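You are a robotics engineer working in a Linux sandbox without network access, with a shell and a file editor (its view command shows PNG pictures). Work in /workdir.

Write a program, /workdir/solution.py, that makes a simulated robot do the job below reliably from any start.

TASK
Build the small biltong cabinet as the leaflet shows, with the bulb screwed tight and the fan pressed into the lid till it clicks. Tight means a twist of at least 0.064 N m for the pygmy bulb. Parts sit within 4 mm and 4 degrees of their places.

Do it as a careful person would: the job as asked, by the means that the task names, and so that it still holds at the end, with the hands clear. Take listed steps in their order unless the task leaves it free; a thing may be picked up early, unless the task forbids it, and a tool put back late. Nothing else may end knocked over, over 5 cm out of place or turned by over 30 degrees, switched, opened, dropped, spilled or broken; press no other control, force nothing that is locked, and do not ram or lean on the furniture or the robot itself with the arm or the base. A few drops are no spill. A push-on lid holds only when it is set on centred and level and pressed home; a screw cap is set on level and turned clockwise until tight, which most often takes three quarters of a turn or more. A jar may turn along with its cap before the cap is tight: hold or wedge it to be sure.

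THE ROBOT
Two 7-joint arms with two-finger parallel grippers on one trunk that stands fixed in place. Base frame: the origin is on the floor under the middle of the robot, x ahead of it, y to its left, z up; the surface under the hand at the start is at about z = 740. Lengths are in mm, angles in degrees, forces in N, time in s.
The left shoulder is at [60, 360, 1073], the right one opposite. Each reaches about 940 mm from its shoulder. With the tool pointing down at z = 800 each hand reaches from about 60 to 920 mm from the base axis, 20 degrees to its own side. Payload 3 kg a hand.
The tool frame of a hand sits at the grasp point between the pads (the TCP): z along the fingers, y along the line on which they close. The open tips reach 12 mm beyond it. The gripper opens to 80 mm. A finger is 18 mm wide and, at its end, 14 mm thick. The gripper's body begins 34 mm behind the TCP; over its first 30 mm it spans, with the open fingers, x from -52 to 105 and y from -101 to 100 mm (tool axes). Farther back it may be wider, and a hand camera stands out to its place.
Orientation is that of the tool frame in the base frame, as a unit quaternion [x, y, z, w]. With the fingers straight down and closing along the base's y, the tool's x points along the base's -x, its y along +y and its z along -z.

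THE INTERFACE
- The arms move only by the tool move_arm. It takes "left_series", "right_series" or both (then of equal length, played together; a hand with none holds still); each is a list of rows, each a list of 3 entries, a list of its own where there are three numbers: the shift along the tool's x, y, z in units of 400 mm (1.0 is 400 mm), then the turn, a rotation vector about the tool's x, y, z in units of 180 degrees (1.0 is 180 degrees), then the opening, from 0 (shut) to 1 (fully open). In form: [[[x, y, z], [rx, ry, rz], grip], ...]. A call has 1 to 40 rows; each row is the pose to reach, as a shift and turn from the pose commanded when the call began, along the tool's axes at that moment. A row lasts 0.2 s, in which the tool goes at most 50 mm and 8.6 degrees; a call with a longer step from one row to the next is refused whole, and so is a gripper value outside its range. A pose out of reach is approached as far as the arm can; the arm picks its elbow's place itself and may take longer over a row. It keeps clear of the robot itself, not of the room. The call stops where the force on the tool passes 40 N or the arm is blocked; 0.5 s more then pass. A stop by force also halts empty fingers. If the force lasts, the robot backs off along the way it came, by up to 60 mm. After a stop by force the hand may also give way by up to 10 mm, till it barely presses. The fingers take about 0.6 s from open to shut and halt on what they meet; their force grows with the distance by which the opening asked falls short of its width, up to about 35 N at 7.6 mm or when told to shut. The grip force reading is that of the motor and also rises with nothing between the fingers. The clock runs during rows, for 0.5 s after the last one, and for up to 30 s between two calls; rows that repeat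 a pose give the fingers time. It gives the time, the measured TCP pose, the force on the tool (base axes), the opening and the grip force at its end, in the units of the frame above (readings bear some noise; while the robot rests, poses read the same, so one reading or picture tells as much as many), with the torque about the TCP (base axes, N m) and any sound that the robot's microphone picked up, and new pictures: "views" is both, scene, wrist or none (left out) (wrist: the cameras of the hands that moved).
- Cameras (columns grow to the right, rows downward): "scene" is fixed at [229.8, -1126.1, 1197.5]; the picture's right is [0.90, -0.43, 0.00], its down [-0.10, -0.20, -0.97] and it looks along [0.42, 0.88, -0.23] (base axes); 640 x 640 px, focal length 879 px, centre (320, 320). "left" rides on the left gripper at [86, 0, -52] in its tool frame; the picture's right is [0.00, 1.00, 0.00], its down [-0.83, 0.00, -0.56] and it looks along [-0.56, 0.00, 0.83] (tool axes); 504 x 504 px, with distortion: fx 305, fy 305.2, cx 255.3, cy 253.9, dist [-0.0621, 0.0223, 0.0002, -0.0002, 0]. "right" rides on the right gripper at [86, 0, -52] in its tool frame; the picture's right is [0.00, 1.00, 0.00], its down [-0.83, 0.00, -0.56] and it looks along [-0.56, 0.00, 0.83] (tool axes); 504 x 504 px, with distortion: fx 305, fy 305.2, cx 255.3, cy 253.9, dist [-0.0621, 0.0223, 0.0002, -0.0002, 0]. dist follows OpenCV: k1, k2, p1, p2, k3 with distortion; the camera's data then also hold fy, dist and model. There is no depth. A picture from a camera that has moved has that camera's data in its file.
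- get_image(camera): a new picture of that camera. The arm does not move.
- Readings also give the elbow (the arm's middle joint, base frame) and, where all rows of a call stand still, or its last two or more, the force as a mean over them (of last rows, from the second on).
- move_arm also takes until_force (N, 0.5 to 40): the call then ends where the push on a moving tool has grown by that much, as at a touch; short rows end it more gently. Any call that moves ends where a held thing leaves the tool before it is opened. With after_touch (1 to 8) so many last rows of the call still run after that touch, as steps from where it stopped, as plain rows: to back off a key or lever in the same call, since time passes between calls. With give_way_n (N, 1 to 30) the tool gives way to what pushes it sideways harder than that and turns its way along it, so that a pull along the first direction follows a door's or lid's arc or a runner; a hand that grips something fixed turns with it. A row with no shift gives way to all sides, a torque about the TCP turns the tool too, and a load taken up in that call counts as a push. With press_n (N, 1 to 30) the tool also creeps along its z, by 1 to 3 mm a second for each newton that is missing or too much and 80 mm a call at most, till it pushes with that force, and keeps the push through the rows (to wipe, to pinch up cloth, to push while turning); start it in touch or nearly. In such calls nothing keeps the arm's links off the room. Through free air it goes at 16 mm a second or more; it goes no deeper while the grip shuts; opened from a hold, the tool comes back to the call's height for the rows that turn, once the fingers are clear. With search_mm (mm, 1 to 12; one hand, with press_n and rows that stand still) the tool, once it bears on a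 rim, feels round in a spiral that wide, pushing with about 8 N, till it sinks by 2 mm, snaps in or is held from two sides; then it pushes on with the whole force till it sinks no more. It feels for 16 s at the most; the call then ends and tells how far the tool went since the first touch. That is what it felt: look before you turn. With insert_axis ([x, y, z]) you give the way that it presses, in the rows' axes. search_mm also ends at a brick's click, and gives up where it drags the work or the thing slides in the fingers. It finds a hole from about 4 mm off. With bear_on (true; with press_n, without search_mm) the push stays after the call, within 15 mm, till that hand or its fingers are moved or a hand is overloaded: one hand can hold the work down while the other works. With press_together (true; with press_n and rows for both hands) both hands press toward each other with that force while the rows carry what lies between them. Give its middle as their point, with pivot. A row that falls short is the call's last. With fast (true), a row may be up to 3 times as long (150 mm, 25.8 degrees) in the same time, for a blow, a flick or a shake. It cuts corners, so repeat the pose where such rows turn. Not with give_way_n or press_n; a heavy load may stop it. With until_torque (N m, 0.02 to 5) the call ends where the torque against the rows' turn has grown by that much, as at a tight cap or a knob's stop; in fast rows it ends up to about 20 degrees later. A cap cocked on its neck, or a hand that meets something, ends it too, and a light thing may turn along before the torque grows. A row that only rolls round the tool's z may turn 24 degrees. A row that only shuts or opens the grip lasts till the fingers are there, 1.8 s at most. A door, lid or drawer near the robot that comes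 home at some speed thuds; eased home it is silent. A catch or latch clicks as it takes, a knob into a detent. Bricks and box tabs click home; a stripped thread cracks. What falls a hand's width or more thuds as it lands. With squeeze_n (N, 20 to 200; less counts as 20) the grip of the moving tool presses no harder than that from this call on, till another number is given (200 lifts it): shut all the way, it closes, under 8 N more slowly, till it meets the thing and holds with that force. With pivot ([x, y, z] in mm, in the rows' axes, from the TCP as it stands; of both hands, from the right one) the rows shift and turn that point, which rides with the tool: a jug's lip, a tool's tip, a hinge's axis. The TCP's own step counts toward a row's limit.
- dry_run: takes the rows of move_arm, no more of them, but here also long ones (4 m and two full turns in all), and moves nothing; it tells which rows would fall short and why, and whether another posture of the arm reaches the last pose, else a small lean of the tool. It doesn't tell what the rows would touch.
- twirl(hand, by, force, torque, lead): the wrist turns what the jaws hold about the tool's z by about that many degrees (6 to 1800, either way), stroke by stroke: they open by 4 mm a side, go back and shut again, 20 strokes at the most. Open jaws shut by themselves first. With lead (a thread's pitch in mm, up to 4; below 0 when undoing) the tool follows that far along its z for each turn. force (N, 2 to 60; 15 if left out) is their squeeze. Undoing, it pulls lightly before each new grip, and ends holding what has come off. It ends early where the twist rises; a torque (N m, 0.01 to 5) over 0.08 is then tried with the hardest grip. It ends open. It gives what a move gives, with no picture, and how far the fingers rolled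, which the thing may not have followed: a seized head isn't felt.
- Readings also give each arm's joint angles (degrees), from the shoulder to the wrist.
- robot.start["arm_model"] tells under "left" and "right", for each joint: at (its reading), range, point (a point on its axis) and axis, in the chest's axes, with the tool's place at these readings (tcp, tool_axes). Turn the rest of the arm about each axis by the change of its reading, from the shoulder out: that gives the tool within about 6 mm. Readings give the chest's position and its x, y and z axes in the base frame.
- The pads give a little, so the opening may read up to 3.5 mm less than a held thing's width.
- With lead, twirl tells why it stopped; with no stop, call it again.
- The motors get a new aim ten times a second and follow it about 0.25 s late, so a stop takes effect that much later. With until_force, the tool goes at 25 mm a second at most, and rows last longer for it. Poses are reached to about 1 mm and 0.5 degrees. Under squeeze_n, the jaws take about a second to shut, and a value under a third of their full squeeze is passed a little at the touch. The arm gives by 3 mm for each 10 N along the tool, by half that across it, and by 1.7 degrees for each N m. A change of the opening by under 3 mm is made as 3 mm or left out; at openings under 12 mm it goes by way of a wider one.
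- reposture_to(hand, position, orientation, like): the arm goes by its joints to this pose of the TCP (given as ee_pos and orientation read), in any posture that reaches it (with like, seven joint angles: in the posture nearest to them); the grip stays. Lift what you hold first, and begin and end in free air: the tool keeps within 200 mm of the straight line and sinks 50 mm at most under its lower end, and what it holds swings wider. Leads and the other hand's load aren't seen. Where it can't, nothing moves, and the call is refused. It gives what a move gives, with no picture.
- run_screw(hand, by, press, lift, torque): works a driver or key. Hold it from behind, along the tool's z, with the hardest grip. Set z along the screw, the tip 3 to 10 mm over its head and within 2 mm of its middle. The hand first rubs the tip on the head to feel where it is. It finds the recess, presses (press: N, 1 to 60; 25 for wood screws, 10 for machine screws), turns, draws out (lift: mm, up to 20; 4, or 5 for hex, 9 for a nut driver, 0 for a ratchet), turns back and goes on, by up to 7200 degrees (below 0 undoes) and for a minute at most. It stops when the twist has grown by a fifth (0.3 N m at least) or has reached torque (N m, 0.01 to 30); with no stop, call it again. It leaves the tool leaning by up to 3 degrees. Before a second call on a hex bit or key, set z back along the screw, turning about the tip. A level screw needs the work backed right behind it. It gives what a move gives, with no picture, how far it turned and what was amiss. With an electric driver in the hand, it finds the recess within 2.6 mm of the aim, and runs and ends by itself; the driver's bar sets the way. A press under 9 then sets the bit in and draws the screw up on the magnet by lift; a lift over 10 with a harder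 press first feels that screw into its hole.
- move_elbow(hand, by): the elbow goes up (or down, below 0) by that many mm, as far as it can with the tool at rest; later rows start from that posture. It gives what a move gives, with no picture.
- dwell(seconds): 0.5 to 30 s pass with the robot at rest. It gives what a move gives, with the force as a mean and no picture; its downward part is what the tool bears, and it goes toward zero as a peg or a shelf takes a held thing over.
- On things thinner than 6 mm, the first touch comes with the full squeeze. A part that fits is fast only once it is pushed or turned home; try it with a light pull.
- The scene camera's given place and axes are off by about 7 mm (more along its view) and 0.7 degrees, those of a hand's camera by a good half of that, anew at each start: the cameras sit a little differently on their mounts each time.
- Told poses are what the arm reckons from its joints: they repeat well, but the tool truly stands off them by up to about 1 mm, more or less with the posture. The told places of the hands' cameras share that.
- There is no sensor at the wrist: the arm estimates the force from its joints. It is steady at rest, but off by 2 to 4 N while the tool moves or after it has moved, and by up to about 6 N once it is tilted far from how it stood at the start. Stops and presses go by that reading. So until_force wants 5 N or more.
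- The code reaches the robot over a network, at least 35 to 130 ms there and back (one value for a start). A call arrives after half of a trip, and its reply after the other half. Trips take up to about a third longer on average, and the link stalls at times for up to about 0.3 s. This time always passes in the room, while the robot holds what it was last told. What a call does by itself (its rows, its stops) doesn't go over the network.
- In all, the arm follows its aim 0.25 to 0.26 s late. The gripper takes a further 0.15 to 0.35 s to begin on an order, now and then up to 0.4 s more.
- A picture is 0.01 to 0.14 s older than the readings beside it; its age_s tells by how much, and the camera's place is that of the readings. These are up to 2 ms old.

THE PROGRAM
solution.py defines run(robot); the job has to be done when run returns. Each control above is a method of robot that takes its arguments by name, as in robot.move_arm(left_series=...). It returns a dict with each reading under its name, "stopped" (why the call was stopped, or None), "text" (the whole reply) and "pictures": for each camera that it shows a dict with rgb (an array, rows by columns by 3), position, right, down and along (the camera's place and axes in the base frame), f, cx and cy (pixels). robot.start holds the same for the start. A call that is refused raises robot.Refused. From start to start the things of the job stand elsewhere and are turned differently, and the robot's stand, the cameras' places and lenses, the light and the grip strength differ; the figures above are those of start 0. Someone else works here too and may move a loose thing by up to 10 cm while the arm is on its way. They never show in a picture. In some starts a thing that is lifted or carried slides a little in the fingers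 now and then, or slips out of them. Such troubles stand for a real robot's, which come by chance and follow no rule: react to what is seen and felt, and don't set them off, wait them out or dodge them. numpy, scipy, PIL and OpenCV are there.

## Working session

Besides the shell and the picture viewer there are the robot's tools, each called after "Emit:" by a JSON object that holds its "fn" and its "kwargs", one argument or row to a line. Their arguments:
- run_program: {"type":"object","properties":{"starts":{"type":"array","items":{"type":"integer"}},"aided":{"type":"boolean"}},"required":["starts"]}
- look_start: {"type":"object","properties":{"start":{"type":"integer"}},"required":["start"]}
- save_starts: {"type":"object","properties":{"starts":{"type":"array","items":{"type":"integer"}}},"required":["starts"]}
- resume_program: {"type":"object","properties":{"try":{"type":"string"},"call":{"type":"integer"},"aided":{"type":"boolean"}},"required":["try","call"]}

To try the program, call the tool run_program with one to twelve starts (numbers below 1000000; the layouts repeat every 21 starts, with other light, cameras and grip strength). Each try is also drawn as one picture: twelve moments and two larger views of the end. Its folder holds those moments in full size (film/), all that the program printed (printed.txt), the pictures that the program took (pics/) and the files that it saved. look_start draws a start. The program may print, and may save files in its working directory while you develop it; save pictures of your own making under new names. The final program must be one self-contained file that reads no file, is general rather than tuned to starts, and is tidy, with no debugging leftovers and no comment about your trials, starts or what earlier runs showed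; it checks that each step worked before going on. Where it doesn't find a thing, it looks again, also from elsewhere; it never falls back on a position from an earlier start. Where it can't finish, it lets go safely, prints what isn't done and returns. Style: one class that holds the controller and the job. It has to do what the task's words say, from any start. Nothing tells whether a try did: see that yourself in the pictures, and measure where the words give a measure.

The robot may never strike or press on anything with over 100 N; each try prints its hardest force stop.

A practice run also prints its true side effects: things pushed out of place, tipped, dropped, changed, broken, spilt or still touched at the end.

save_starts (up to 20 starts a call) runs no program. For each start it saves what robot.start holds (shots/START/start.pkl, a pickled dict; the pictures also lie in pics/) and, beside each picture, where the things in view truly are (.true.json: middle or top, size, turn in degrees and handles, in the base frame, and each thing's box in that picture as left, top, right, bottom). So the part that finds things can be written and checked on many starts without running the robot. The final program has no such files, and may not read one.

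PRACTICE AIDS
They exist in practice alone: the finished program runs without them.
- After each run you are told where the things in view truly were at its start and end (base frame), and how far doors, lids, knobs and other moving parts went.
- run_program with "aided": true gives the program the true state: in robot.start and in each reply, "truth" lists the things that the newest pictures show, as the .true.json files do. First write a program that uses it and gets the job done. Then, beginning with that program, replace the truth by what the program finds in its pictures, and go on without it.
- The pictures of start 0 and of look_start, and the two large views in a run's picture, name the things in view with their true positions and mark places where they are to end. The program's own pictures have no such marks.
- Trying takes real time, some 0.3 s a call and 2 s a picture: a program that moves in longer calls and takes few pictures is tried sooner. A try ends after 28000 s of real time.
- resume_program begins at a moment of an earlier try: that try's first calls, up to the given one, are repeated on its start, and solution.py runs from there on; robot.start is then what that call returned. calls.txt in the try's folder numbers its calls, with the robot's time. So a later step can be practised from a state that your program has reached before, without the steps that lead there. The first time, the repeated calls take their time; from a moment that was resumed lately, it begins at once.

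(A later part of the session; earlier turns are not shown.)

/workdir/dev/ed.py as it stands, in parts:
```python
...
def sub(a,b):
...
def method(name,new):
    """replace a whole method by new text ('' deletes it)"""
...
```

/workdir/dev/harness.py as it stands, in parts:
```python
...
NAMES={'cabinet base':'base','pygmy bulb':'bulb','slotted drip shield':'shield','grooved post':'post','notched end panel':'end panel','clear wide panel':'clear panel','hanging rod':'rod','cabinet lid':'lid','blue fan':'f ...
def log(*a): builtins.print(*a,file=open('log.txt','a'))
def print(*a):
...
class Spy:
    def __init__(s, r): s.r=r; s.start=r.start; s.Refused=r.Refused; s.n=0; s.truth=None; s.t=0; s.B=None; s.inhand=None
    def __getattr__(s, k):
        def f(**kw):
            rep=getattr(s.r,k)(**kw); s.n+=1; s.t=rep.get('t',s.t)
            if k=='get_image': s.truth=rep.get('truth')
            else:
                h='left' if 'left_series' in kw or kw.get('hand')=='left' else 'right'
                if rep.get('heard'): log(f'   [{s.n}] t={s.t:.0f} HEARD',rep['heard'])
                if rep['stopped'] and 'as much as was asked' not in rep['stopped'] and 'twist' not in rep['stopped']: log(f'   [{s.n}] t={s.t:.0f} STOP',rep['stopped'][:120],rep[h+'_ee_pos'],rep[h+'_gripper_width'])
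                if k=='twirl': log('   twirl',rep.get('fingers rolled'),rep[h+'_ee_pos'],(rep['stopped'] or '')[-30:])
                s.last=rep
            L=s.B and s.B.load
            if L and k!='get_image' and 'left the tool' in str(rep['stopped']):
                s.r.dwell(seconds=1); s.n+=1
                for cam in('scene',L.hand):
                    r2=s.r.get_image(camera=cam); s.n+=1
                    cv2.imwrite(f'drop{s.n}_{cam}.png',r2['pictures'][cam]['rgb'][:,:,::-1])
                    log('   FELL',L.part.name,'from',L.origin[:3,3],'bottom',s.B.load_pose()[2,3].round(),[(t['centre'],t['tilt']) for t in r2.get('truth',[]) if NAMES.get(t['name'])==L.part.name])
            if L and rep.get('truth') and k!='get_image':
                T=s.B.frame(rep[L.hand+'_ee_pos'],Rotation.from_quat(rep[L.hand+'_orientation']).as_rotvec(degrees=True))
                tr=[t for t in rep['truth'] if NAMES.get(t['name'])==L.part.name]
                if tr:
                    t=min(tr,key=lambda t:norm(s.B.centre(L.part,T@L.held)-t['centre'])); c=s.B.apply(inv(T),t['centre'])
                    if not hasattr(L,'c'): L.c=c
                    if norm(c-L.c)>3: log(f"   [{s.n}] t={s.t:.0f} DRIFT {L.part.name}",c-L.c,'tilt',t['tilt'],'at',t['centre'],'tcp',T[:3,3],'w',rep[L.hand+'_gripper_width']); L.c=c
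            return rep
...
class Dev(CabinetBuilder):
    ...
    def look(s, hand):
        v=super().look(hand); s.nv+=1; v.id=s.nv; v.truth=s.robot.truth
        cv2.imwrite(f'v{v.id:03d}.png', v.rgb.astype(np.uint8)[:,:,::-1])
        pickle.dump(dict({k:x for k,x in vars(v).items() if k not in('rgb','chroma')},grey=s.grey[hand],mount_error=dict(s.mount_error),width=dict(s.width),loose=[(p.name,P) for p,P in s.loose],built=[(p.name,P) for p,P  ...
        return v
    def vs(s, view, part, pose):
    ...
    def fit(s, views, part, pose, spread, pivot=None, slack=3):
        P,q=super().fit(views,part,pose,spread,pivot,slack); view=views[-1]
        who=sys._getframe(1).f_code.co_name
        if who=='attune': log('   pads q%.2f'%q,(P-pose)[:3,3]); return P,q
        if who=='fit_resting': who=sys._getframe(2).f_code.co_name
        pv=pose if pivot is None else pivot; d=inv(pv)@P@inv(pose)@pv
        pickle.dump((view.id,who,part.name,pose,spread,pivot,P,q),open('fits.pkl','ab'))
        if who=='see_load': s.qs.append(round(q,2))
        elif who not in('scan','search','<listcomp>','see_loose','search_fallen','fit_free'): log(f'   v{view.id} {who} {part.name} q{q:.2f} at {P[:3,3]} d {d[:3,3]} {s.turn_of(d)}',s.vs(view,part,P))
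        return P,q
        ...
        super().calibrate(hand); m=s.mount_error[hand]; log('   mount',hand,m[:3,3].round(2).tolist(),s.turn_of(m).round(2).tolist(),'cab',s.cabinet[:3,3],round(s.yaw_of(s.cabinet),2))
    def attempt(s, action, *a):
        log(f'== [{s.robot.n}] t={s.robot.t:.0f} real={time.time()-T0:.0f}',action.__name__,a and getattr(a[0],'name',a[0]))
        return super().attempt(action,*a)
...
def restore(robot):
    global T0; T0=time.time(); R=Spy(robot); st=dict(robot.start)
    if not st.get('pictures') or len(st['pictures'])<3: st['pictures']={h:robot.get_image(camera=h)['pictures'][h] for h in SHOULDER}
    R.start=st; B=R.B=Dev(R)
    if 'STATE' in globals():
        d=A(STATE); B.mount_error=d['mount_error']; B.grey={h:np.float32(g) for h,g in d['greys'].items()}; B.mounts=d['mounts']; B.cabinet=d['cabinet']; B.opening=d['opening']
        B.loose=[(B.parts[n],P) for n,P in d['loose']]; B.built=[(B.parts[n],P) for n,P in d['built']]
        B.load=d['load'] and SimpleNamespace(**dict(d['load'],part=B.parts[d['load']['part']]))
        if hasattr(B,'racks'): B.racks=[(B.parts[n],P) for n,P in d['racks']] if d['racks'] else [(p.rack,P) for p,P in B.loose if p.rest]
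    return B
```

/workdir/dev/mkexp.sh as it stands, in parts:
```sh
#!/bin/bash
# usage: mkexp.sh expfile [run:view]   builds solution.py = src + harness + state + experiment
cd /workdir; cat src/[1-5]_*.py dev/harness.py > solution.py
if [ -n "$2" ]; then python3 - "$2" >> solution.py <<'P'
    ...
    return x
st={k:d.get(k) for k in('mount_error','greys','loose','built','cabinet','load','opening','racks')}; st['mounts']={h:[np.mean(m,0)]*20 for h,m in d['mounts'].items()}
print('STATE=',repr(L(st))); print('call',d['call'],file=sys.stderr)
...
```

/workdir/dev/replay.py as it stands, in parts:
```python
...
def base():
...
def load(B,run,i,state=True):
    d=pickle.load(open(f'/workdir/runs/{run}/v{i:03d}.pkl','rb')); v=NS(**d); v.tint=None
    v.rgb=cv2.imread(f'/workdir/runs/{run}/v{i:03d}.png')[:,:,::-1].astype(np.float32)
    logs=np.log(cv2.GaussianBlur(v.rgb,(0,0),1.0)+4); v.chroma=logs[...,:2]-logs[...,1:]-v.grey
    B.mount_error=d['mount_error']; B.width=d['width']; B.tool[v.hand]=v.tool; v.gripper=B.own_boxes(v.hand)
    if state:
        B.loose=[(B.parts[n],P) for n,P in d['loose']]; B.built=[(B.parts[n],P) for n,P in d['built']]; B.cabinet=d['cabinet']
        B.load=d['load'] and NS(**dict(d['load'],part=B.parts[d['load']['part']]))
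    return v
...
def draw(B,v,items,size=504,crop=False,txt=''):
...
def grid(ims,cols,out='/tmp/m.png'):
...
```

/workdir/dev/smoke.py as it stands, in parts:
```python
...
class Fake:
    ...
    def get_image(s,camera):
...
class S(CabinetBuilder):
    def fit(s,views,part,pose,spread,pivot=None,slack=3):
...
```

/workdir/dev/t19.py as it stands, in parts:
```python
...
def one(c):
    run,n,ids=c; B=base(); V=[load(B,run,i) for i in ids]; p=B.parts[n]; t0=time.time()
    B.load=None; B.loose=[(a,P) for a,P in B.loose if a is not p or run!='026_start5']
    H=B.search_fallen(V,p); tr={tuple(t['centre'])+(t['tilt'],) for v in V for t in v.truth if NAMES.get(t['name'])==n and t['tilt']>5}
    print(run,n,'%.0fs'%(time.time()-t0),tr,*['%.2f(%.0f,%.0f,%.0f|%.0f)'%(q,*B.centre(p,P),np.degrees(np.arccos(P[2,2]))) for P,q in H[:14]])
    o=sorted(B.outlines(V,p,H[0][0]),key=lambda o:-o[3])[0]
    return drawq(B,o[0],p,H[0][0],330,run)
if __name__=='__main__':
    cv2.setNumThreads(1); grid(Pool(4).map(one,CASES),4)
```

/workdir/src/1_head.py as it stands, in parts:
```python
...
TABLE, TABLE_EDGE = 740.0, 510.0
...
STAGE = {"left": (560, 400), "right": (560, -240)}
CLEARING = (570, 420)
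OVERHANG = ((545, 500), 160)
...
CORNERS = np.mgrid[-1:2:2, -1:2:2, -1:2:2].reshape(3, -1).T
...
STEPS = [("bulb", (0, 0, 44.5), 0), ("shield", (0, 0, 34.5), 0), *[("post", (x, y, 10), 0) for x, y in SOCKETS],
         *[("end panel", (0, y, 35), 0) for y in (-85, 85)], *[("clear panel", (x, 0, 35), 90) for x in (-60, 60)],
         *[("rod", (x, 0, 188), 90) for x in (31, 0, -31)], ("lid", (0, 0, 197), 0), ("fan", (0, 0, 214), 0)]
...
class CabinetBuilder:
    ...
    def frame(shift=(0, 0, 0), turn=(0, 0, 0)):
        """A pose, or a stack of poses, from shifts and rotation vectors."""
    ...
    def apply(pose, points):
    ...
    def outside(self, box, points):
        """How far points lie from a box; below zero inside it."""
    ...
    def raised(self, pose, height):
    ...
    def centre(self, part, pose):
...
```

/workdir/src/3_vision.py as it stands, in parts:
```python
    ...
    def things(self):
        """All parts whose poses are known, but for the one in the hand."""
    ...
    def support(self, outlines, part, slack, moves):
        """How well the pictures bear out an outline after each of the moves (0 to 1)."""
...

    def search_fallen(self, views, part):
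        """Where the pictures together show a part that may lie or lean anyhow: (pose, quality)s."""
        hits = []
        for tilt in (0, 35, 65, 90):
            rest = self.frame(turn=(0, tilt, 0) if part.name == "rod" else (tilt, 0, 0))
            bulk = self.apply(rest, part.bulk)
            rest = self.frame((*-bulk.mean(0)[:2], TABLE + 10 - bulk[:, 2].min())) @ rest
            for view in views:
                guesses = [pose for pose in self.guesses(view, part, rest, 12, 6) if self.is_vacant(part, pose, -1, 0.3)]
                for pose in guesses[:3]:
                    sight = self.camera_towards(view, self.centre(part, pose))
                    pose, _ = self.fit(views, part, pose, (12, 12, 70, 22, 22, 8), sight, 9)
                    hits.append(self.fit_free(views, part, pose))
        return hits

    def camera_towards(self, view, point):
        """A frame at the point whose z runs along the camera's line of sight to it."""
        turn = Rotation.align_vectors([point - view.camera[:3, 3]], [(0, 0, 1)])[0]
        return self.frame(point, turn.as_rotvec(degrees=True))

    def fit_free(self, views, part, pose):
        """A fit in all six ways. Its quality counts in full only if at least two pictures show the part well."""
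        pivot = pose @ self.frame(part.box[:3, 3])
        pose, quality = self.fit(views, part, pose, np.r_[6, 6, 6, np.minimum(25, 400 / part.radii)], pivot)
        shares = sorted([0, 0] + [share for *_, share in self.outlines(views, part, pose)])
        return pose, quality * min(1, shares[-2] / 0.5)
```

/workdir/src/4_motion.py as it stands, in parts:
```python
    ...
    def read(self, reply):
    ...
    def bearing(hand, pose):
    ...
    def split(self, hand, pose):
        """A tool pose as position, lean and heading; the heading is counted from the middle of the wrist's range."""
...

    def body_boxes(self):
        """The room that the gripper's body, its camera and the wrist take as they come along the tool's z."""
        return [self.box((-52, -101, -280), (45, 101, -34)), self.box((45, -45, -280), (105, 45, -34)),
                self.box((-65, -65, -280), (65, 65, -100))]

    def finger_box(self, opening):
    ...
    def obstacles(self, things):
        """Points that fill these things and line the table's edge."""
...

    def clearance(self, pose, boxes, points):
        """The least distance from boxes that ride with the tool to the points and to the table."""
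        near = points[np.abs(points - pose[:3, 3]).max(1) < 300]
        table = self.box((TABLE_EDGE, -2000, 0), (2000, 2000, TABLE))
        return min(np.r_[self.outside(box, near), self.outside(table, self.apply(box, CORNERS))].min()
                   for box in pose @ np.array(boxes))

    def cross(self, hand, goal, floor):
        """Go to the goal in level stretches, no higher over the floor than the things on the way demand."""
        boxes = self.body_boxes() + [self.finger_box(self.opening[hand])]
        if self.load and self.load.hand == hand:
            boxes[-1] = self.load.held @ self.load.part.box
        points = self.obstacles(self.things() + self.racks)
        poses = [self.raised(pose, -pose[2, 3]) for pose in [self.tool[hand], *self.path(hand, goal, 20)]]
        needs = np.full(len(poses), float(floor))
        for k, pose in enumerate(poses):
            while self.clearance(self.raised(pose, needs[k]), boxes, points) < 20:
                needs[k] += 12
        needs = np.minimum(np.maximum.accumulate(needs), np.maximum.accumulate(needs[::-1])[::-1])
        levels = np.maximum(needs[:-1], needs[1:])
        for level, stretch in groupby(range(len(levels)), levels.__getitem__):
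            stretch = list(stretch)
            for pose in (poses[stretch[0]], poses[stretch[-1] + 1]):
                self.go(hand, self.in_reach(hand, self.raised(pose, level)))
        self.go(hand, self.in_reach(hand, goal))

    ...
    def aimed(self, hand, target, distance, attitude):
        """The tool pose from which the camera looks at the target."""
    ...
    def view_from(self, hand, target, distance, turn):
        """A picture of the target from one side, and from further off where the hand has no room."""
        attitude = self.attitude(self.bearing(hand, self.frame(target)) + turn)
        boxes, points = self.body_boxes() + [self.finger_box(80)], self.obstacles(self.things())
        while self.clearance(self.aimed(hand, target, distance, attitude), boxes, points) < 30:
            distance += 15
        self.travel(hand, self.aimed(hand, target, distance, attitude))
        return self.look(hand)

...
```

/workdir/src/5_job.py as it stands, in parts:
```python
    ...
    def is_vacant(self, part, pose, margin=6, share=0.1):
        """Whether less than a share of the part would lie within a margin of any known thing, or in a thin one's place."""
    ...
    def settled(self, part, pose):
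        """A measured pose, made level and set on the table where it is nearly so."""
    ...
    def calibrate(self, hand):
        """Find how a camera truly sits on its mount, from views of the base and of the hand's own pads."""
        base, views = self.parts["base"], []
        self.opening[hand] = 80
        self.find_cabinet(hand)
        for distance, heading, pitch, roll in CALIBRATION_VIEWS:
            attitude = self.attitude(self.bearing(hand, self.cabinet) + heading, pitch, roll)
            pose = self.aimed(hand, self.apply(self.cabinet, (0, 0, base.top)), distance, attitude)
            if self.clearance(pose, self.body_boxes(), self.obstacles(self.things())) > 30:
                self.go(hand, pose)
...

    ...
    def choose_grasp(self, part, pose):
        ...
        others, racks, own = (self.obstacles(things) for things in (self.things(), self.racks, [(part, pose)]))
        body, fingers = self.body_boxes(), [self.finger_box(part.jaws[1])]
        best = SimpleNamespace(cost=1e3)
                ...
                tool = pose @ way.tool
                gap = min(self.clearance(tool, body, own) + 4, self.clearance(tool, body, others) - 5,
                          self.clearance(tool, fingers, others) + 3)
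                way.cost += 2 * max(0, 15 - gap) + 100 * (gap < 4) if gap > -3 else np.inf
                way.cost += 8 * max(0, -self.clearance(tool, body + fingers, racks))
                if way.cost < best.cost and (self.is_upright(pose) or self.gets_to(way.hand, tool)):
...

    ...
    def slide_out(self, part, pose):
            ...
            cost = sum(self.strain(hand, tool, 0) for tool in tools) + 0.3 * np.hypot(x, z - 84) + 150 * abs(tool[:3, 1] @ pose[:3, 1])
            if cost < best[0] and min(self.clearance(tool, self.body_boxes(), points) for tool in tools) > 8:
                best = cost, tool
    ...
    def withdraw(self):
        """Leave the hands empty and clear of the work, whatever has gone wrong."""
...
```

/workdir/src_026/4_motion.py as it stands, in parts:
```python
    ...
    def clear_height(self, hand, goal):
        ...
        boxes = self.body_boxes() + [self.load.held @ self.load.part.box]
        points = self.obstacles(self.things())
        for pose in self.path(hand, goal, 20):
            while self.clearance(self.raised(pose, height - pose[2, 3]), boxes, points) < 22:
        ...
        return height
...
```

```bash
cd /workdir/dev; python3 - <<'E'
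s=open('harness.py').read()
s=s.replace("""        def f(**kw):
            rep=getattr(s.r,k)(**kw); s.n+=1; s.t=rep.get('t',s.t)
""","""        def f(**kw):
            if k=='dry_run':
                rep=s.r.dry_run(**kw); s.n+=1; log('   dry',rep['text'][:150]); return rep
            L=s.B and s.B.load; cut=False
            if L and k=='move_arm' and s.fuse is not None and L.hand+'_series' in kw:
                rows=kw[L.hand+'_series']; P=np.array([[0,0,0]]+[r[0] for r in rows])*400; d=np.cumsum(norm(np.diff(P,axis=0),axis=1))
                if d[-1]<s.fuse: s.fuse-=d[-1]
                else:
                    i=max(0,int(np.argmax(d>=s.fuse))-1); rows=(rows+[rows[-1]]*3)[:min(40,i+4)]; s.fuse=None; cut=True
                    kw=dict(kw); kw[L.hand+'_series']=[[a,b,min(1,(L.part.jaws[0]+10)/80) if j>=i else g] for j,(a,b,g) in enumerate(rows)]
            rep=getattr(s.r,k)(**kw); s.n+=1; s.t=rep.get('t',s.t)
            if cut: rep=dict(rep,stopped='(rig) the held thing left the tool')
""").replace("s.inhand=None","s.inhand=None; s.fuse=None")
s=s.replace("[(t['centre'],t['tilt']) for t in r2.get('truth',[]) if NAMES.get(t['name'])==L.part.name])","[(t['centre'],t['tilt']) for t in r2.get('truth',[]) if NAMES.get(t['name'])==L.part.name and t['tilt']>3],cam)")
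s=s.replace("            if L and rep.get('truth') and k!='get_image':","            elif L and rep.get('truth') and k!='get_image':")
s=s.replace("opening=s.opening)","opening=s.opening,racks=[(next(p.name for p in s.parts.values() if p.rack is r),P) for r,P in s.racks],lost=s.lost)")
s=s.replace("B.racks=[(B.parts[n],P) for n,P in d['racks']] if d['racks'] else [(p.rack,P) for p,P in B.loose if p.rest]","B.racks=[(B.parts[n].rack,P) for n,P in d['racks']] if d['racks'] else [(p.rack,P) for p,P in B.loose if p.rest]+[(B.parts['post'].rack,B.frame((x,y,746))) for x in (738,802) for y in (353,417)]; B.lost=d.get('lost') or {}")
s=s.replace("('scan','search','<listcomp>','see_loose','search_fallen','fit_free')","('scan','search','<listcomp>','see_loose','search_fallen','fit_free','<genexpr>')")
s=s.replace("    def attempt(s, action, *a):","""    def tell(s, part, P): return f'({s.centre(part,P).round().astype(int)}|{np.degrees(np.arccos(np.clip(P[2,2],-1,1))):.0f})'.replace(' ',',')
    def search_fallen(s, views, part):
        t0=time.time(); H=super().search_fallen(views,part); s.lastview=views[-1]
        log(f'   v{s.nv} search_fallen {part.name} {time.time()-t0:.0f}s',*[f'{q:.2f}{s.tell(part,P)}' for P,q in sorted(H,key=lambda h:-h[1])[:4]],'truth',{(*t['centre'],t['tilt']) for v in views for t in v.truth or [] if NAMES.get(t['name'])==part.name and t['tilt']>3}); return H
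    def fit_free(s, views, part, pose):
        P,q=super().fit_free(views,part,pose); s.qs=getattr(s,'qs',[])+[round(q,2)]; s.lastview=views[-1]; return P,q
    def confirm(s, part, guess):
        s.qs=[]; r=super().confirm(part,guess); log(f'   v{s.nv} confirm {s.tell(part,guess)} q',*s.qs,r,*([s.tell(part,s.loose[-1][1]),s.vs(s.lastview,part,s.loose[-1][1])] if r else [])); return r
    def slide_out(s, part, pose):
        super().slide_out(part,pose); log(f'   [{s.robot.n}] t={s.robot.t:.0f} slid',s.tell(part,pose),'->',s.tell(part,s.lost[part.name]))
    def attempt(s, action, *a):""")
open('harness.py','w').write(s)
s=open('mkexp.sh').read().replace("'opening','racks')","'opening','racks','lost')"); open('mkexp.sh','w').write(s)
E
grep -n "v4[0-9] examine" ../runs/026_start11/log.txt | cut -c1-100; python3 -c "
import pickle
for i in range(44,49): print(i,pickle.load(open(f'/workdir/runs/026_start11/v{i:03d}.pkl','rb'))['call'])"
cat > x2.py <<'E'
def steps(B,first,fuses):
    for (name,position,turn),fuse in zip(STEPS[first:],fuses):
        B.robot.fuse=fuse; n=len(B.built)
        try: B.attempt(B.install,B.parts[name],B.frame(position,(0,0,turn))); log('RESULT',name,fuse,'ok')
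        except (RuntimeError,LookupError) as e:
            log('RESULT',name,fuse,'FAILED',e); B.robot.r.get_image(camera='scene'); B.lost.clear(); B.withdraw()
def run(robot):
    try:
        B=restore(robot); B.built.append((B.parts['post'],B.frame(STEPS[5][1])))
        steps(B,6,[200,None,200])
    except Exception: print(traceback.format_exc()[-900:])
E
./mkexp.sh x2.py 026_start11:46
```

```text
74:   v40 examine post q0.77 at [660.8 244.6 747.5] d [ 0.3 -0.1 -2.1] [ 0.1  0.1 -0.4] err [ 2.1  0
85:   v43 examine post q0.83 at [540.2  75.  748.2] d [ 1.1 -0.2 -1.5] [-0.  -0.1 -0.2] err [ 2.   0
98:   v47 examine post q0.74 at [542.2 245.6 748.5] d [ 1.2  0.2 -1.2] [ 0.  -0.2 -0.3] err [ 1.8 -0
44 205
45 209
46 216
47 225
48 229call 216
```

```bash
cd /workdir/dev; ./mkexp.sh x2.py 026_start11:47
```

```text
call 225
```

Emit:
{"fn": "resume_program", "kwargs": {
  "try": "026_start11",
  "call": 225,
  "aided": true
}}

```text
start 11: the program ran to its end; ended at 1524 s after 431 calls; force stops 0; side effects: none; picture: runs/028_start11/film.png
truly, at the start (base frame, mm): cabinet base middle [755.0, 180.0, 768.0], turned -83.0 degrees; grooved post middle [738.0, 417.0, 843.0], turned -90.0 degrees; grooved post middle [738.0, 353.0, 843.0], turned -90.0 degrees; grooved post middle [802.0, 417.0, 843.0], turned -90.0 degrees; grooved post middle [802.0, 353.0, 843.0], turned -90.0 degrees; clear wide panel middle [810.0, 555.0, 832.0], turned -90.0 degrees; notched end panel middle [690.0, 555.0, 832.0], turned -90.0 degrees; clear wide panel middle [870.0, 555.0, 832.0], turned -90.0 degrees; notched end panel middle [750.0, 555.0, 832.0], turned -90.0 degrees; hanging rod middle [660.0, -150.0, 764.0], turned -90.0 degrees; hanging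 rod middle [694.0, -150.0, 764.0], turned -90.0 degrees; hanging rod middle [730.0, -150.0, 764.0], turned -90.0 degrees; slotted drip shield middle [855.0, 15.0, 778.0], turned -90.0 degrees; cabinet lid middle [874.0, -147.0, 756.0], turned -80.0 degrees; pygmy bulb middle [670.0, 15.0, 771.0], turned -90.0 degrees; blue fan middle [745.0, 20.0, 756.0], turned -85.0 degrees
truly, at the end (base frame, mm): cabinet base middle [599.0, 160.0, 768.0], turned -91.0 degrees; grooved post middle [659.0, 244.0, 847.0], turned -91.0 degrees; grooved post middle [658.0, 74.0, 847.0], turned -91.0 degrees; grooved post middle [540.0, 246.0, 847.0], turned -90.0 degrees; grooved post middle [538.0, 76.0, 847.0], turned -91.0 degrees; clear wide panel middle [539.0, 160.0, 859.0], turned 90.0 degrees; notched end panel middle [597.0, 75.0, 859.0], turned 179.0 degrees; clear wide panel middle [873.0, 555.0, 832.0], turned -90.0 degrees; notched end panel middle [599.0, 245.0, 859.0], turned 179.0 degrees; hanging rod middle [660.0, -150.0, 764.0], turned -90.0 degrees; hanging rod middle [694.0, -150.0, 764.0], turned -90.0 degrees; hanging rod middle [730.0, -150.0, 764.0], turned -90.0 degrees; slotted drip shield middle [599.0, 160.0, 813.0], turned -80.0 degrees; cabinet lid middle [874.0, -147.0, 756.0], turned -80.0 degrees; blue fan middle [560.0, -150.0, 756.0], turned -94.0 degrees
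```

```bash
cd /workdir; cut -c1-230 runs/028_start11/log.txt | grep -v "sink to\|lined up\|between_s\|see_cabinet"; cat runs/028_start11/printed.txt
```

```text
== [0] t=0 real=1 install end panel
   grasp end panel left [690.2 540.4 893.5   0.   -0.   90. ] cost 24 over -144
   v1 see_loose end panel q0.55 at [690.7 555.4 748. ] d [ 0.6 -0.5  0. ] [-0.  -0.   0.1] err [ 0.7  0.4 -0. ] tilt 0 dyaw 0.1
   [7] t=511 jaws 0 -> 3.9 [690.7 539.9 893.8]
   [10] t=516 STOP (rig) the held thing left the tool [642.3, 320.0, 956.5] 14.0
   FELL end panel from [690.7 555.4 748. ] bottom 812.0 [([650.0, 543.0, 765.0], 87)] scene
   FELL end panel from [690.7 555.4 748. ] bottom 812.0 [([650.0, 543.0, 765.0], 87)] left
   [14] t=519 jaws 28 -> 28.1 [642.3 319.7 956.9]
Setback: the end panel slipped out of the fingers.
   v4 search_fallen end panel 22s 0.75([651,543,765]|87) 0.42([791,378,745]|111) 0.39([686,552,753]|76) 0.32([676,515,767]|74) truth {(650.0, 543.0, 765.0, 87)}
   v7 confirm ([651,543,765]|87) q 0.76 0.76 0.46 0.46 True ([650,544,765]|88) err [ 0.5  0.6 -0.3] tilt 87 dyaw 0.4
   no grasp end panel [640.7 460.2 761.2]
   [44] t=599 slid ([650,544,765]|88) -> ([570,420,736]|87)
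   v10 search_fallen end panel 19s 0.75([642,533,763]|88) 0.75([642,533,763]|88) 0.75([642,533,763]|88) 0.44([802,386,770]|90) truth {(640.0, 532.0, 762.0, 89)}
   v13 confirm ([642,533,763]|88) q 0.75 0.75 0.4 0.4 True ([642,533,762]|89) err [1.6 0.9 0.1] tilt 89 dyaw -0.1
   no grasp end panel [636.3 449.1 760.4]
   [74] t=675 slid ([642,533,762]|89) -> ([570,420,739]|89)
   v16 search_fallen end panel 20s 0.68([621,504,747]|90) 0.68([621,504,747]|90) 0.68([621,504,747]|90) 0.48([759,561,749]|92) truth {(620.0, 503.0, 746.0, 90)}
   v19 confirm ([621,504,747]|90) q 0.71 0.71 0.42 0.42 True ([621,504,747]|90) err [1.1 0.8 0.9] tilt 90 dyaw -0.2
   no grasp end panel [620.7 419.8 747. ]
   [105] t=751 slid ([621,504,747]|90) -> ([571,420,742]|90)
   v22 search_fallen end panel 18s 0.62([587,446,742]|90) 0.62([587,446,742]|90) 0.62([587,446,742]|90) 0.41([801,385,770]|90) truth {(586.0, 446.0, 742.0, 90)}
   v25 confirm ([587,446,742]|90) q 0.66 0.66 0.4 0.4 True ([587,446,743]|90) err [ 1.  -0.1  1.1] tilt 90 dyaw -0.3
   no grasp end panel [586.6 361.9 742.8]
   [138] t=830 slid ([587,446,743]|90) -> ([545,500,743]|90)
   v28 search_fallen end panel 19s 0.25([798,386,751]|77) 0.25([798,383,751]|77) 0.25([821,546,743]|63) 0.22([755,557,831]|0) truth {(543.0, 502.0, 742.0, 90)}
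   v33 search_fallen end panel 39s 0.70([544,503,743]|90) 0.70([544,503,743]|90) 0.46([,848,-127,,753]|93) 0.42([,706,-133,,755]|99) truth {(543.0, 502.0, 742.0, 90)}
   v36 confirm ([544,503,743]|90) q 0.52 0.52 0.36 0.36 True ([544,502,743]|90) err [0.9 0.2 1.3] tilt 90 dyaw 0.2
   dry every row is in reach
   grasp end panel left [483.2 520.4 742.8 -46.1 -77.5  58.2] cost 51 over -308
   [186] t=960 jaws 0 -> 3.9 [482.5 521.  742.7]
   v37 see_load end panel q 0.83 0.83 0.83 0.83 d [-0.8 -0.2 -0.1] [-0.  -0.3  0.1] err [ 1.1 -0.3  0.9] tilt 0 dyaw 0.3
   v38 see_load end panel q 0.59 0.6 0.6 0.6 d [-1.2  0.   0.3] [ 0.   0.4 -0. ] err [-0.  -0.2  1.2] tilt 0 dyaw 0.3
   [204] t=998 jaws 28 -> 28.1 [584.3  74.  922.2]
   v39 examine end panel q0.59 at [598.6  74.9 775.9] d [ 0.4 -0.1  1.3] [ 0.   0.3 -0.1] err [ 1.1 -0.1  0.9] tilt 0 dyaw 0.4
RESULT end panel 200 ok
== [207] t=1001 real=451 install end panel
   grasp end panel left [750.  540.4 893.5   0.   -0.   89.9] cost 25 over -86
   v40 see_loose end panel q0.55 at [751.  554.9 748. ] d [ 0.9 -1.   0. ] [-0.  -0.   0.2] err [ 1.  -0.1 -0. ] tilt 0 dyaw 0.1
   [214] t=1015 jaws 0 -> 3.9 [750.8 539.7 893.6]
   v41 see_load end panel q 0.59 0.58 0.59 0.56 d [ 0.4 -0.2  0.8] [0.1 0.1 0.1] err [ 1.2 -0.1  0.2] tilt 0 dyaw 0.3
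   v42 see_load end panel q 0.59 0.58 0.53 0.53 d [-1.   0.  -0.1] [ 0.   0.7 -0. ] err [-0.1  0.1  0.1] tilt 0 dyaw 0.3
   [229] t=1047 jaws 28 -> 28.1 [584.2 245.8 920.4]
   v43 examine end panel q0.46 at [600.9 245.1 774.8] d [ 0.5 -0.1  0.1] [ 0.  -0.3  0.3] err [ 2.4  0.1 -0.2] tilt 0 dyaw -0.3
RESULT end panel None ok
== [232] t=1050 real=504 install clear panel
   grasp clear panel left [810.6 510.9 893.5  -0.   -0.   89.9] cost 25 over -34
   v44 see_loose clear panel q0.43 at [810.8 555.7 748. ] d [ 0.1 -0.2  0. ] [-0.   0.   0.1] err [0.8 0.7 0. ] tilt 0 dyaw 0.1
   [238] t=1065 jaws 0 -> 3.9 [810.7 510.8 894.4]
   [241] t=1071 STOP (rig) the held thing left the tool [679.8, 378.4, 958.0] 14.0
   FELL clear panel from [810.8 555.7 748. ] bottom 813.0 [([780.0, 391.0, 773.0], 90)] scene
   FELL clear panel from [810.8 555.7 748. ] bottom 813.0 [([780.0, 391.0, 773.0], 90)] left
   [245] t=1074 jaws 28 -> 28.1 [679.9 378.3 958.4]
Setback: the clear panel slipped out of the fingers.
   v47 search_fallen clear panel 26s 0.69([781,391,774]|90) 0.69([781,391,774]|90) 0.69([781,391,774]|90) 0.69([781,391,774]|90) truth {(780.0, 391.0, 773.0, 90)}
   v50 confirm ([781,391,774]|90) q 0.67 0.67 0.67 0.67 0.43 0.43 True ([781,391,774]|90) err [ 1.3 -0.2  1. ] tilt 90 dyaw -0.1
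   no grasp clear panel [821.9 317.3 773.8]
   [276] t=1158 slid ([781,391,774]|90) -> ([622,413,757]|90)
   v53 search_fallen clear panel 21s 0.65([667,403,762]|86) 0.65([667,403,762]|86) 0.65([667,403,762]|86) 0.65([667,403,762]|86) truth {(666.0, 403.0, 763.0, 86)}
   v56 confirm ([667,403,762]|86) q 0.7 0.7 0.7 0.7 0.38 0.38 True ([667,403,764]|86) err [ 0.8 -0.1  1.1] tilt 86 dyaw -0.4
   no grasp clear panel [639.9 482.3 758.5]
   [305] t=1232 STOP stopped in row 17 (left hand): the arm was blocked (forearm on something outside); the commanded pose is now the measure [673.9, 403.0, 783.3] 43.7
   [307] t=1236 slid ([667,403,764]|86) -> ([569,420,747]|86)
   v59 search_fallen clear panel 20s 0.67([633,407,759]|87) 0.67([633,407,759]|87) 0.67([633,407,759]|87) 0.67([633,407,759]|93) truth {(632.0, 407.0, 759.0, 87)}
   v62 confirm ([633,407,759]|87) q 0.68 0.68 0.67 0.67 0.39 0.39 True ([633,407,761]|87) err [ 1.2 -0.4  1.6] tilt 87 dyaw 0.3
   no grasp clear panel [609.  486.9 756.2]
   [338] t=1313 slid ([633,407,761]|87) -> ([570,419,748]|87)
   v65 search_fallen clear panel 20s 0.46([614,411,742]|90) 0.46([614,411,742]|90) 0.46([614,411,742]|90) 0.46([614,411,742]|90) truth {(614.0, 411.0, 742.0, 90)}
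   v68 confirm ([614,411,742]|90) q 0.52 0.52 0.52 0.52 0.23 0.24 True ([615,411,743]|90) err [ 0.5 -0.3  1.3] tilt 90 dyaw -0.1
   no grasp clear panel [590.1 491.  742.9]
   [372] t=1396 slid ([615,411,743]|90) -> ([547,499,743]|89)
   v71 search_fallen clear panel 21s 0.48([553,504,742]|90) 0.48([553,504,742]|90) 0.48([553,504,742]|90) 0.48([553,504,742]|90) truth {(552.0, 503.0, 742.0, 90)}
   v74 confirm ([553,504,742]|90) q 0.5 0.5 0.5 0.5 0.31 0.32 True ([553,503,743]|90) err [0.6 0.3 1. ] tilt 90 dyaw 0.2
   dry every row is in reach
   grasp clear panel left [478.  518.6 742.4 -66.7 -60.5  41.6] cost 56 over -266
   [404] t=1475 jaws 0 -> 3.9 [478.1 517.9 742.5]
   v75 see_load clear panel q 0.63 0.63 0.64 0.63 d [-0.2 -0.1  0.9] [-0.   0.4  0.1] err [1.  0.4 0.6] tilt 179 dyaw 0.2
   v76 see_load clear panel q 0.69 0.67 0.66 0.66 d [0.2 0.  0.1] [-0.  -0.2  0. ] err [ 0.9 -0.5  0.8] tilt 180 dyaw -0.3
   [426] t=1520 jaws 28 -> 28.1 [541.  204.8 919.9]
   v77 examine clear panel q0.56 at [540.1 160.5 774.8] d [0.6 0.  0.2] [0.  0.2 0.2] err [ 1.2  0.7 -0.2] tilt 180 dyaw -0.4
RESULT clear panel 200 ok
```

```bash
cd /workdir/dev; python3 - <<'E'
s=open('replay.py').read()
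s=s.replace("        B.load=d['load'] and","        B.racks=[(B.parts[n].rack,P) for n,P in d.get('racks',[])]; B.lost=dict(d.get('lost',{}))\n        B.load=d['load'] and")
open('replay.py','w').write(s)
E
cat > t21.py <<'E'
from replay import *
B=base(); run='028_start11'
V=[load(B,run,i) for i in (26,27,28)]; p=B.parts['end panel']
grid([draw(B,v,[(p,B.lost['end panel'])],420) for v in V]+[draw(B,load(B,run,i),[],420) for i in (1+1,5+1,55)],3)
v=load(B,run,56); V=[load(B,run,i) for i in (54,55,56)]; p=B.parts['clear panel']; P=load(B,run,57) and B.lost['clear panel']
B.lost={}; load(B,run,53); B.views_round=lambda *a:V
H=sorted(B.search_fallen(V,p),key=lambda h:-h[1]); pose=B.settled(p,H[0][0])
def tr(hand,goal): print(B.split(hand,goal)); raise SystemExit
B.travel=tr; B.slide_out(p,pose)
E
python3 t21.py
```

```text
[666.85 402.9  803.13   0.     0.     0.  ]
```

View /tmp/m.png

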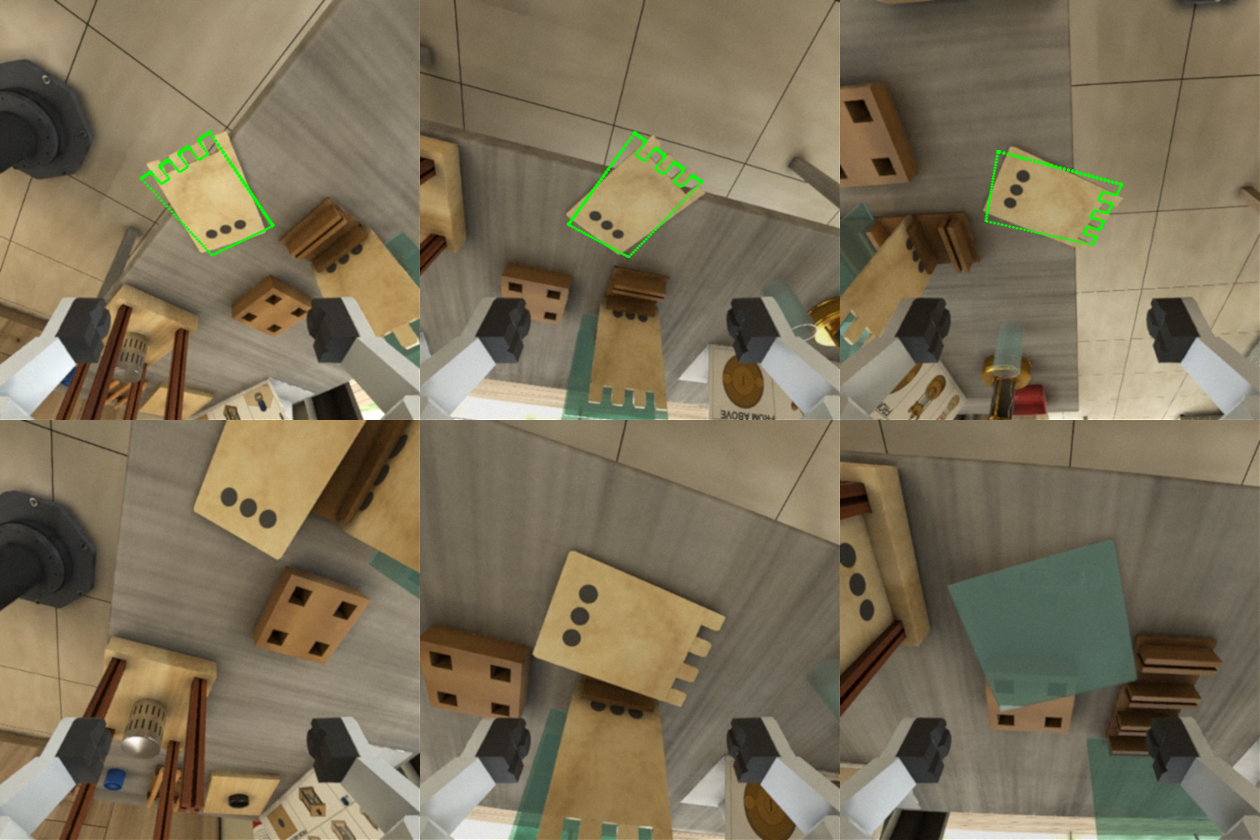

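```bash
cd /workdir/dev; cat > p4.py <<'E'
from ed import *
sub("CLEARING = (570, 420)","CLEARING = (560, 450)")
method('body_boxes','''
    def body_boxes(self, hand, pose):
        """The room that the gripper's body, its camera and the wrist take, in the frame of the tool at a pose."""
        wrist = pose @ self.frame((0, 0, -207))
        wrist = self.frame(wrist[:3, 3], (0, 0, self.bearing(hand, wrist))) @ self.box((-290, -160, -60), (-20, 85, 60))
        return [self.box((-52, -101, -280), (45, 101, -34)), self.box((45, -45, -280), (105, 45, -34)),
                self.box((-65, -65, -280), (65, 65, -100)), inv(pose) @ wrist]
''')
method('clearance','''
    def clearance(self, pose, boxes, points):
        """The least distance from boxes that ride with the tool to the points and to the table."""
        table, gaps = self.box((TABLE_EDGE, -2000, 0), (2000, 2000, TABLE)), []
        for box in pose @ np.array(boxes):
            corners = self.apply(box, CORNERS)
            near = ((points > corners.min(0) - 40) & (points < corners.max(0) + 40)).all(1)
            gaps += [self.outside(table, corners).min(), self.outside(box, points[near]).min(initial=40)]
        return min(gaps)

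    def room(self, hand, pose, points, *boxes):
        """The clearance of a hand's body at a pose, and of further boxes that ride with it."""
        return self.clearance(pose, self.body_boxes(hand, pose) + list(boxes), points)
''')
sub('''        boxes = self.body_boxes() + [self.finger_box(self.opening[hand])]
        if self.load and self.load.hand == hand:
            boxes[-1] = self.load.held @ self.load.part.box
''','''        loaded = self.load and self.load.hand == hand
        tip = self.load.held @ self.load.part.box if loaded else self.finger_box(80)
''')
sub("while self.clearance(self.raised(pose, needs[k]), boxes, points) < 20:","while self.room(hand, self.raised(pose, needs[k]), points, tip) < 20:")
sub('''        boxes, points = self.body_boxes() + [self.finger_box(80)], self.obstacles(self.things())
        while self.clearance(self.aimed(hand, target, distance, attitude), boxes, points) < 30:''','''        points = self.obstacles(self.things())
        while self.room(hand, self.aimed(hand, target, distance, attitude), points, self.finger_box(80)) < 30:''')
sub("self.clearance(pose, self.body_boxes(), self.obstacles(self.things())) > 30","self.room(hand, pose, self.obstacles(self.things())) > 30")
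sub("body, fingers = self.body_boxes(), [self.finger_box(part.jaws[1])]","fingers = self.finger_box(part.jaws[1])")
sub('''min(self.clearance(tool, body, own) + 4, self.clearance(tool, body, others) - 5,
                          self.clearance(tool, fingers, others) + 3)''','''min(self.room(way.hand, tool, own) + 4, self.room(way.hand, tool, others) - 5,
                          self.clearance(tool, [fingers], others) + 3)''')
sub("-self.clearance(tool, body + fingers, racks)","-self.room(way.hand, tool, racks, fingers)")
sub("self.clearance(tool, self.body_boxes(), points) for tool in tools","self.room(hand, tool, points) for tool in tools")
method('search_fallen','''
    def search_fallen(self, views, part):
        """Where the pictures together show a part that may lie or lean anyhow: (pose, quality)s."""
        depths, guesses = self.frame(np.outer(np.arange(-70, 36, 5), (0, 0, 1)), np.zeros((22, 3))), []
        for tilt, view in product((0, 35, 65, 90), views):
            rest = self.frame(turn=(0, tilt, 0) if part.name == "rod" else (tilt, 0, 0))
            bulk = self.apply(rest, part.bulk)
            for pose in self.guesses(view, part, self.frame((*-bulk.mean(0)[:2], TABLE + 10 - bulk[:, 2].min())) @ rest, 12, 6):
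                if self.is_vacant(part, pose, -1, 0.3):
                    sight = self.camera_towards(view, self.centre(part, pose))
                    outlines = self.outlines(views, part, pose)
                    merit = self.support(outlines, part, 9, sight @ depths @ inv(sight)).max()
                    guesses.append((merit * self.coverage(outlines), pose, sight))
        tried, hits = [], []
        for _, pose, sight in sorted(guesses, key=lambda guess: -guess[0]):
            if len(hits) < 24 and sum(norm(other - sight[:3, 3]) < 50 for other in tried) < 6:
                tried.append(sight[:3, 3])
                hits.append(self.fit_free(views, part, self.fit(views, part, pose, (12, 12, 70, 25, 25, 8), sight, 9)[0]))
        return hits

    @staticmethod
    def coverage(outlines):
        """One if at least two pictures show a part well, else less."""
        return min(1, sorted([0, 0] + [share for *_, share in outlines])[-2] / 0.5)
''')
method('fit_free','''
    def fit_free(self, views, part, pose):
        """A fit in all six ways."""
        pivot = pose @ self.frame(part.box[:3, 3])
        pose, quality = self.fit(views, part, pose, np.r_[6, 6, 6, np.minimum(25, 400 / part.radii)], pivot)
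        return pose, quality * self.coverage(self.outlines(views, part, pose))
''')
E
python3 p4.py; python3 - <<'E'
s=open('/workdir/dev/harness.py').read()
s=s.replace("rep[h+'_ee_pos'],rep[h+'_gripper_width'])\n                if k=='twirl'","rep[h+'_ee_pos'],rep[h+'_gripper_width'],rep[h+'_joint angles'] if 'blocked' in rep['stopped'] else '')\n                if kw.get('press_n',0)>6: log('   drag',s.B.tool[h][:3,3],'->',rep[h+'_ee_pos'],rep[h+'_ft_force'],s.B.split(h,s.B.tool[h])[3:])\n                if k=='twirl'")
open('/workdir/dev/harness.py','w').write(s)
E
cat > t21.py <<'E'
from replay import *
from multiprocessing import Pool
def one(a):
    run,n,i=a.split(':'); n=n.replace('_',' '); i=int(i); B=base(); V=[load(B,run,j) for j in range(i-2,i+1)]; p=B.parts[n]; t0=time.time()
    H=sorted(B.search_fallen(V,p),key=lambda h:-h[1]); tr={tuple(t['centre'])+(t['tilt'],) for v in V for t in v.truth if NAMES.get(t['name'])==n and t['tilt']>3}
    out=[];seen=[]
    for P,q in H:
        c=B.centre(p,P)
        if all(norm(c-o)>20 for o in seen) and B.is_vacant(p,P,-1,0.3): seen.append(c); out.append('%.2f(%.0f,%.0f,%.0f|%.0f)'%(q,*c,np.degrees(np.arccos(P[2,2].clip(-1,1)))))
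    print(a,'%.0fs'%(time.time()-t0),tr,*out[:4],flush=True)
if __name__=='__main__':
    cv2.setNumThreads(1); Pool(2).map(one,sys.argv[1:],1)
E
python3 t21.py 028_start11:end_panel:{4,28} 028_start11:clear_panel:{53,71}; python3 smoke.py q 0 7 9 19 | grep -v "between_s\|is built"
```

```text
028_start11:end_panel:28 19s {(543.0, 502.0, 742.0, 90)} 0.47(544,503,742|90) 0.44(797,384,751|103) 0.33(754,554,768|67) 0.30(762,556,748|111)
028_start11:end_panel:4 23s {(650.0, 543.0, 765.0, 87)} 0.75(651,543,765|87) 0.41(682,549,757|81) 0.34(674,511,773|70) 0.30(813,574,740|58)
028_start11:clear_panel:53 22s {(666.0, 403.0, 763.0, 86)} 0.65(667,403,762|86) 0.30(804,552,813|14) 0.26(929,572,749|64) 0.25(642,431,821|35)
028_start11:clear_panel:71 20s {(552.0, 503.0, 742.0, 90)} 0.48(553,504,742|90) 0.23(728,521,831|11) 0.22(568,490,733|82) 0.21(824,534,845|38)
0 371 2719 80 over 2 roll 138 9s base:l-9/0/c0 shield:r205/42/c27 fan:r29/0/c0 rod:r90/0/c72 rod:r90/0/c69 lid:r195/21/c12 fan:r20/0/c0
7 371 2709 80 over 2 roll 134 8s fan:r-48/0/c9 base:l-17/0/c0 shield:r202/33/c18 rod:r90/0/c72 rod:r90/0/c69 lid:r190/21/c11 fan:r20/0/c0
9 380 2742 80 over 2 roll 140 9s base:l-13/0/c0 shield:r207/42/c35 fan:r197/15/c24 rod:r90/0/c72 rod:r90/0/c69 lid:r191/15/c8 fan:r20/0/c0
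19 372 2746 80 over 2 roll 139 9s base:l-9/0/c0 shield:l-204/33/c25 fan:r9/0/c3 rod:r90/0/c72 rod:r90/0/c69 rod:r90/0/c66 lid:r199/12/c6 fan:r20/0/c0
```

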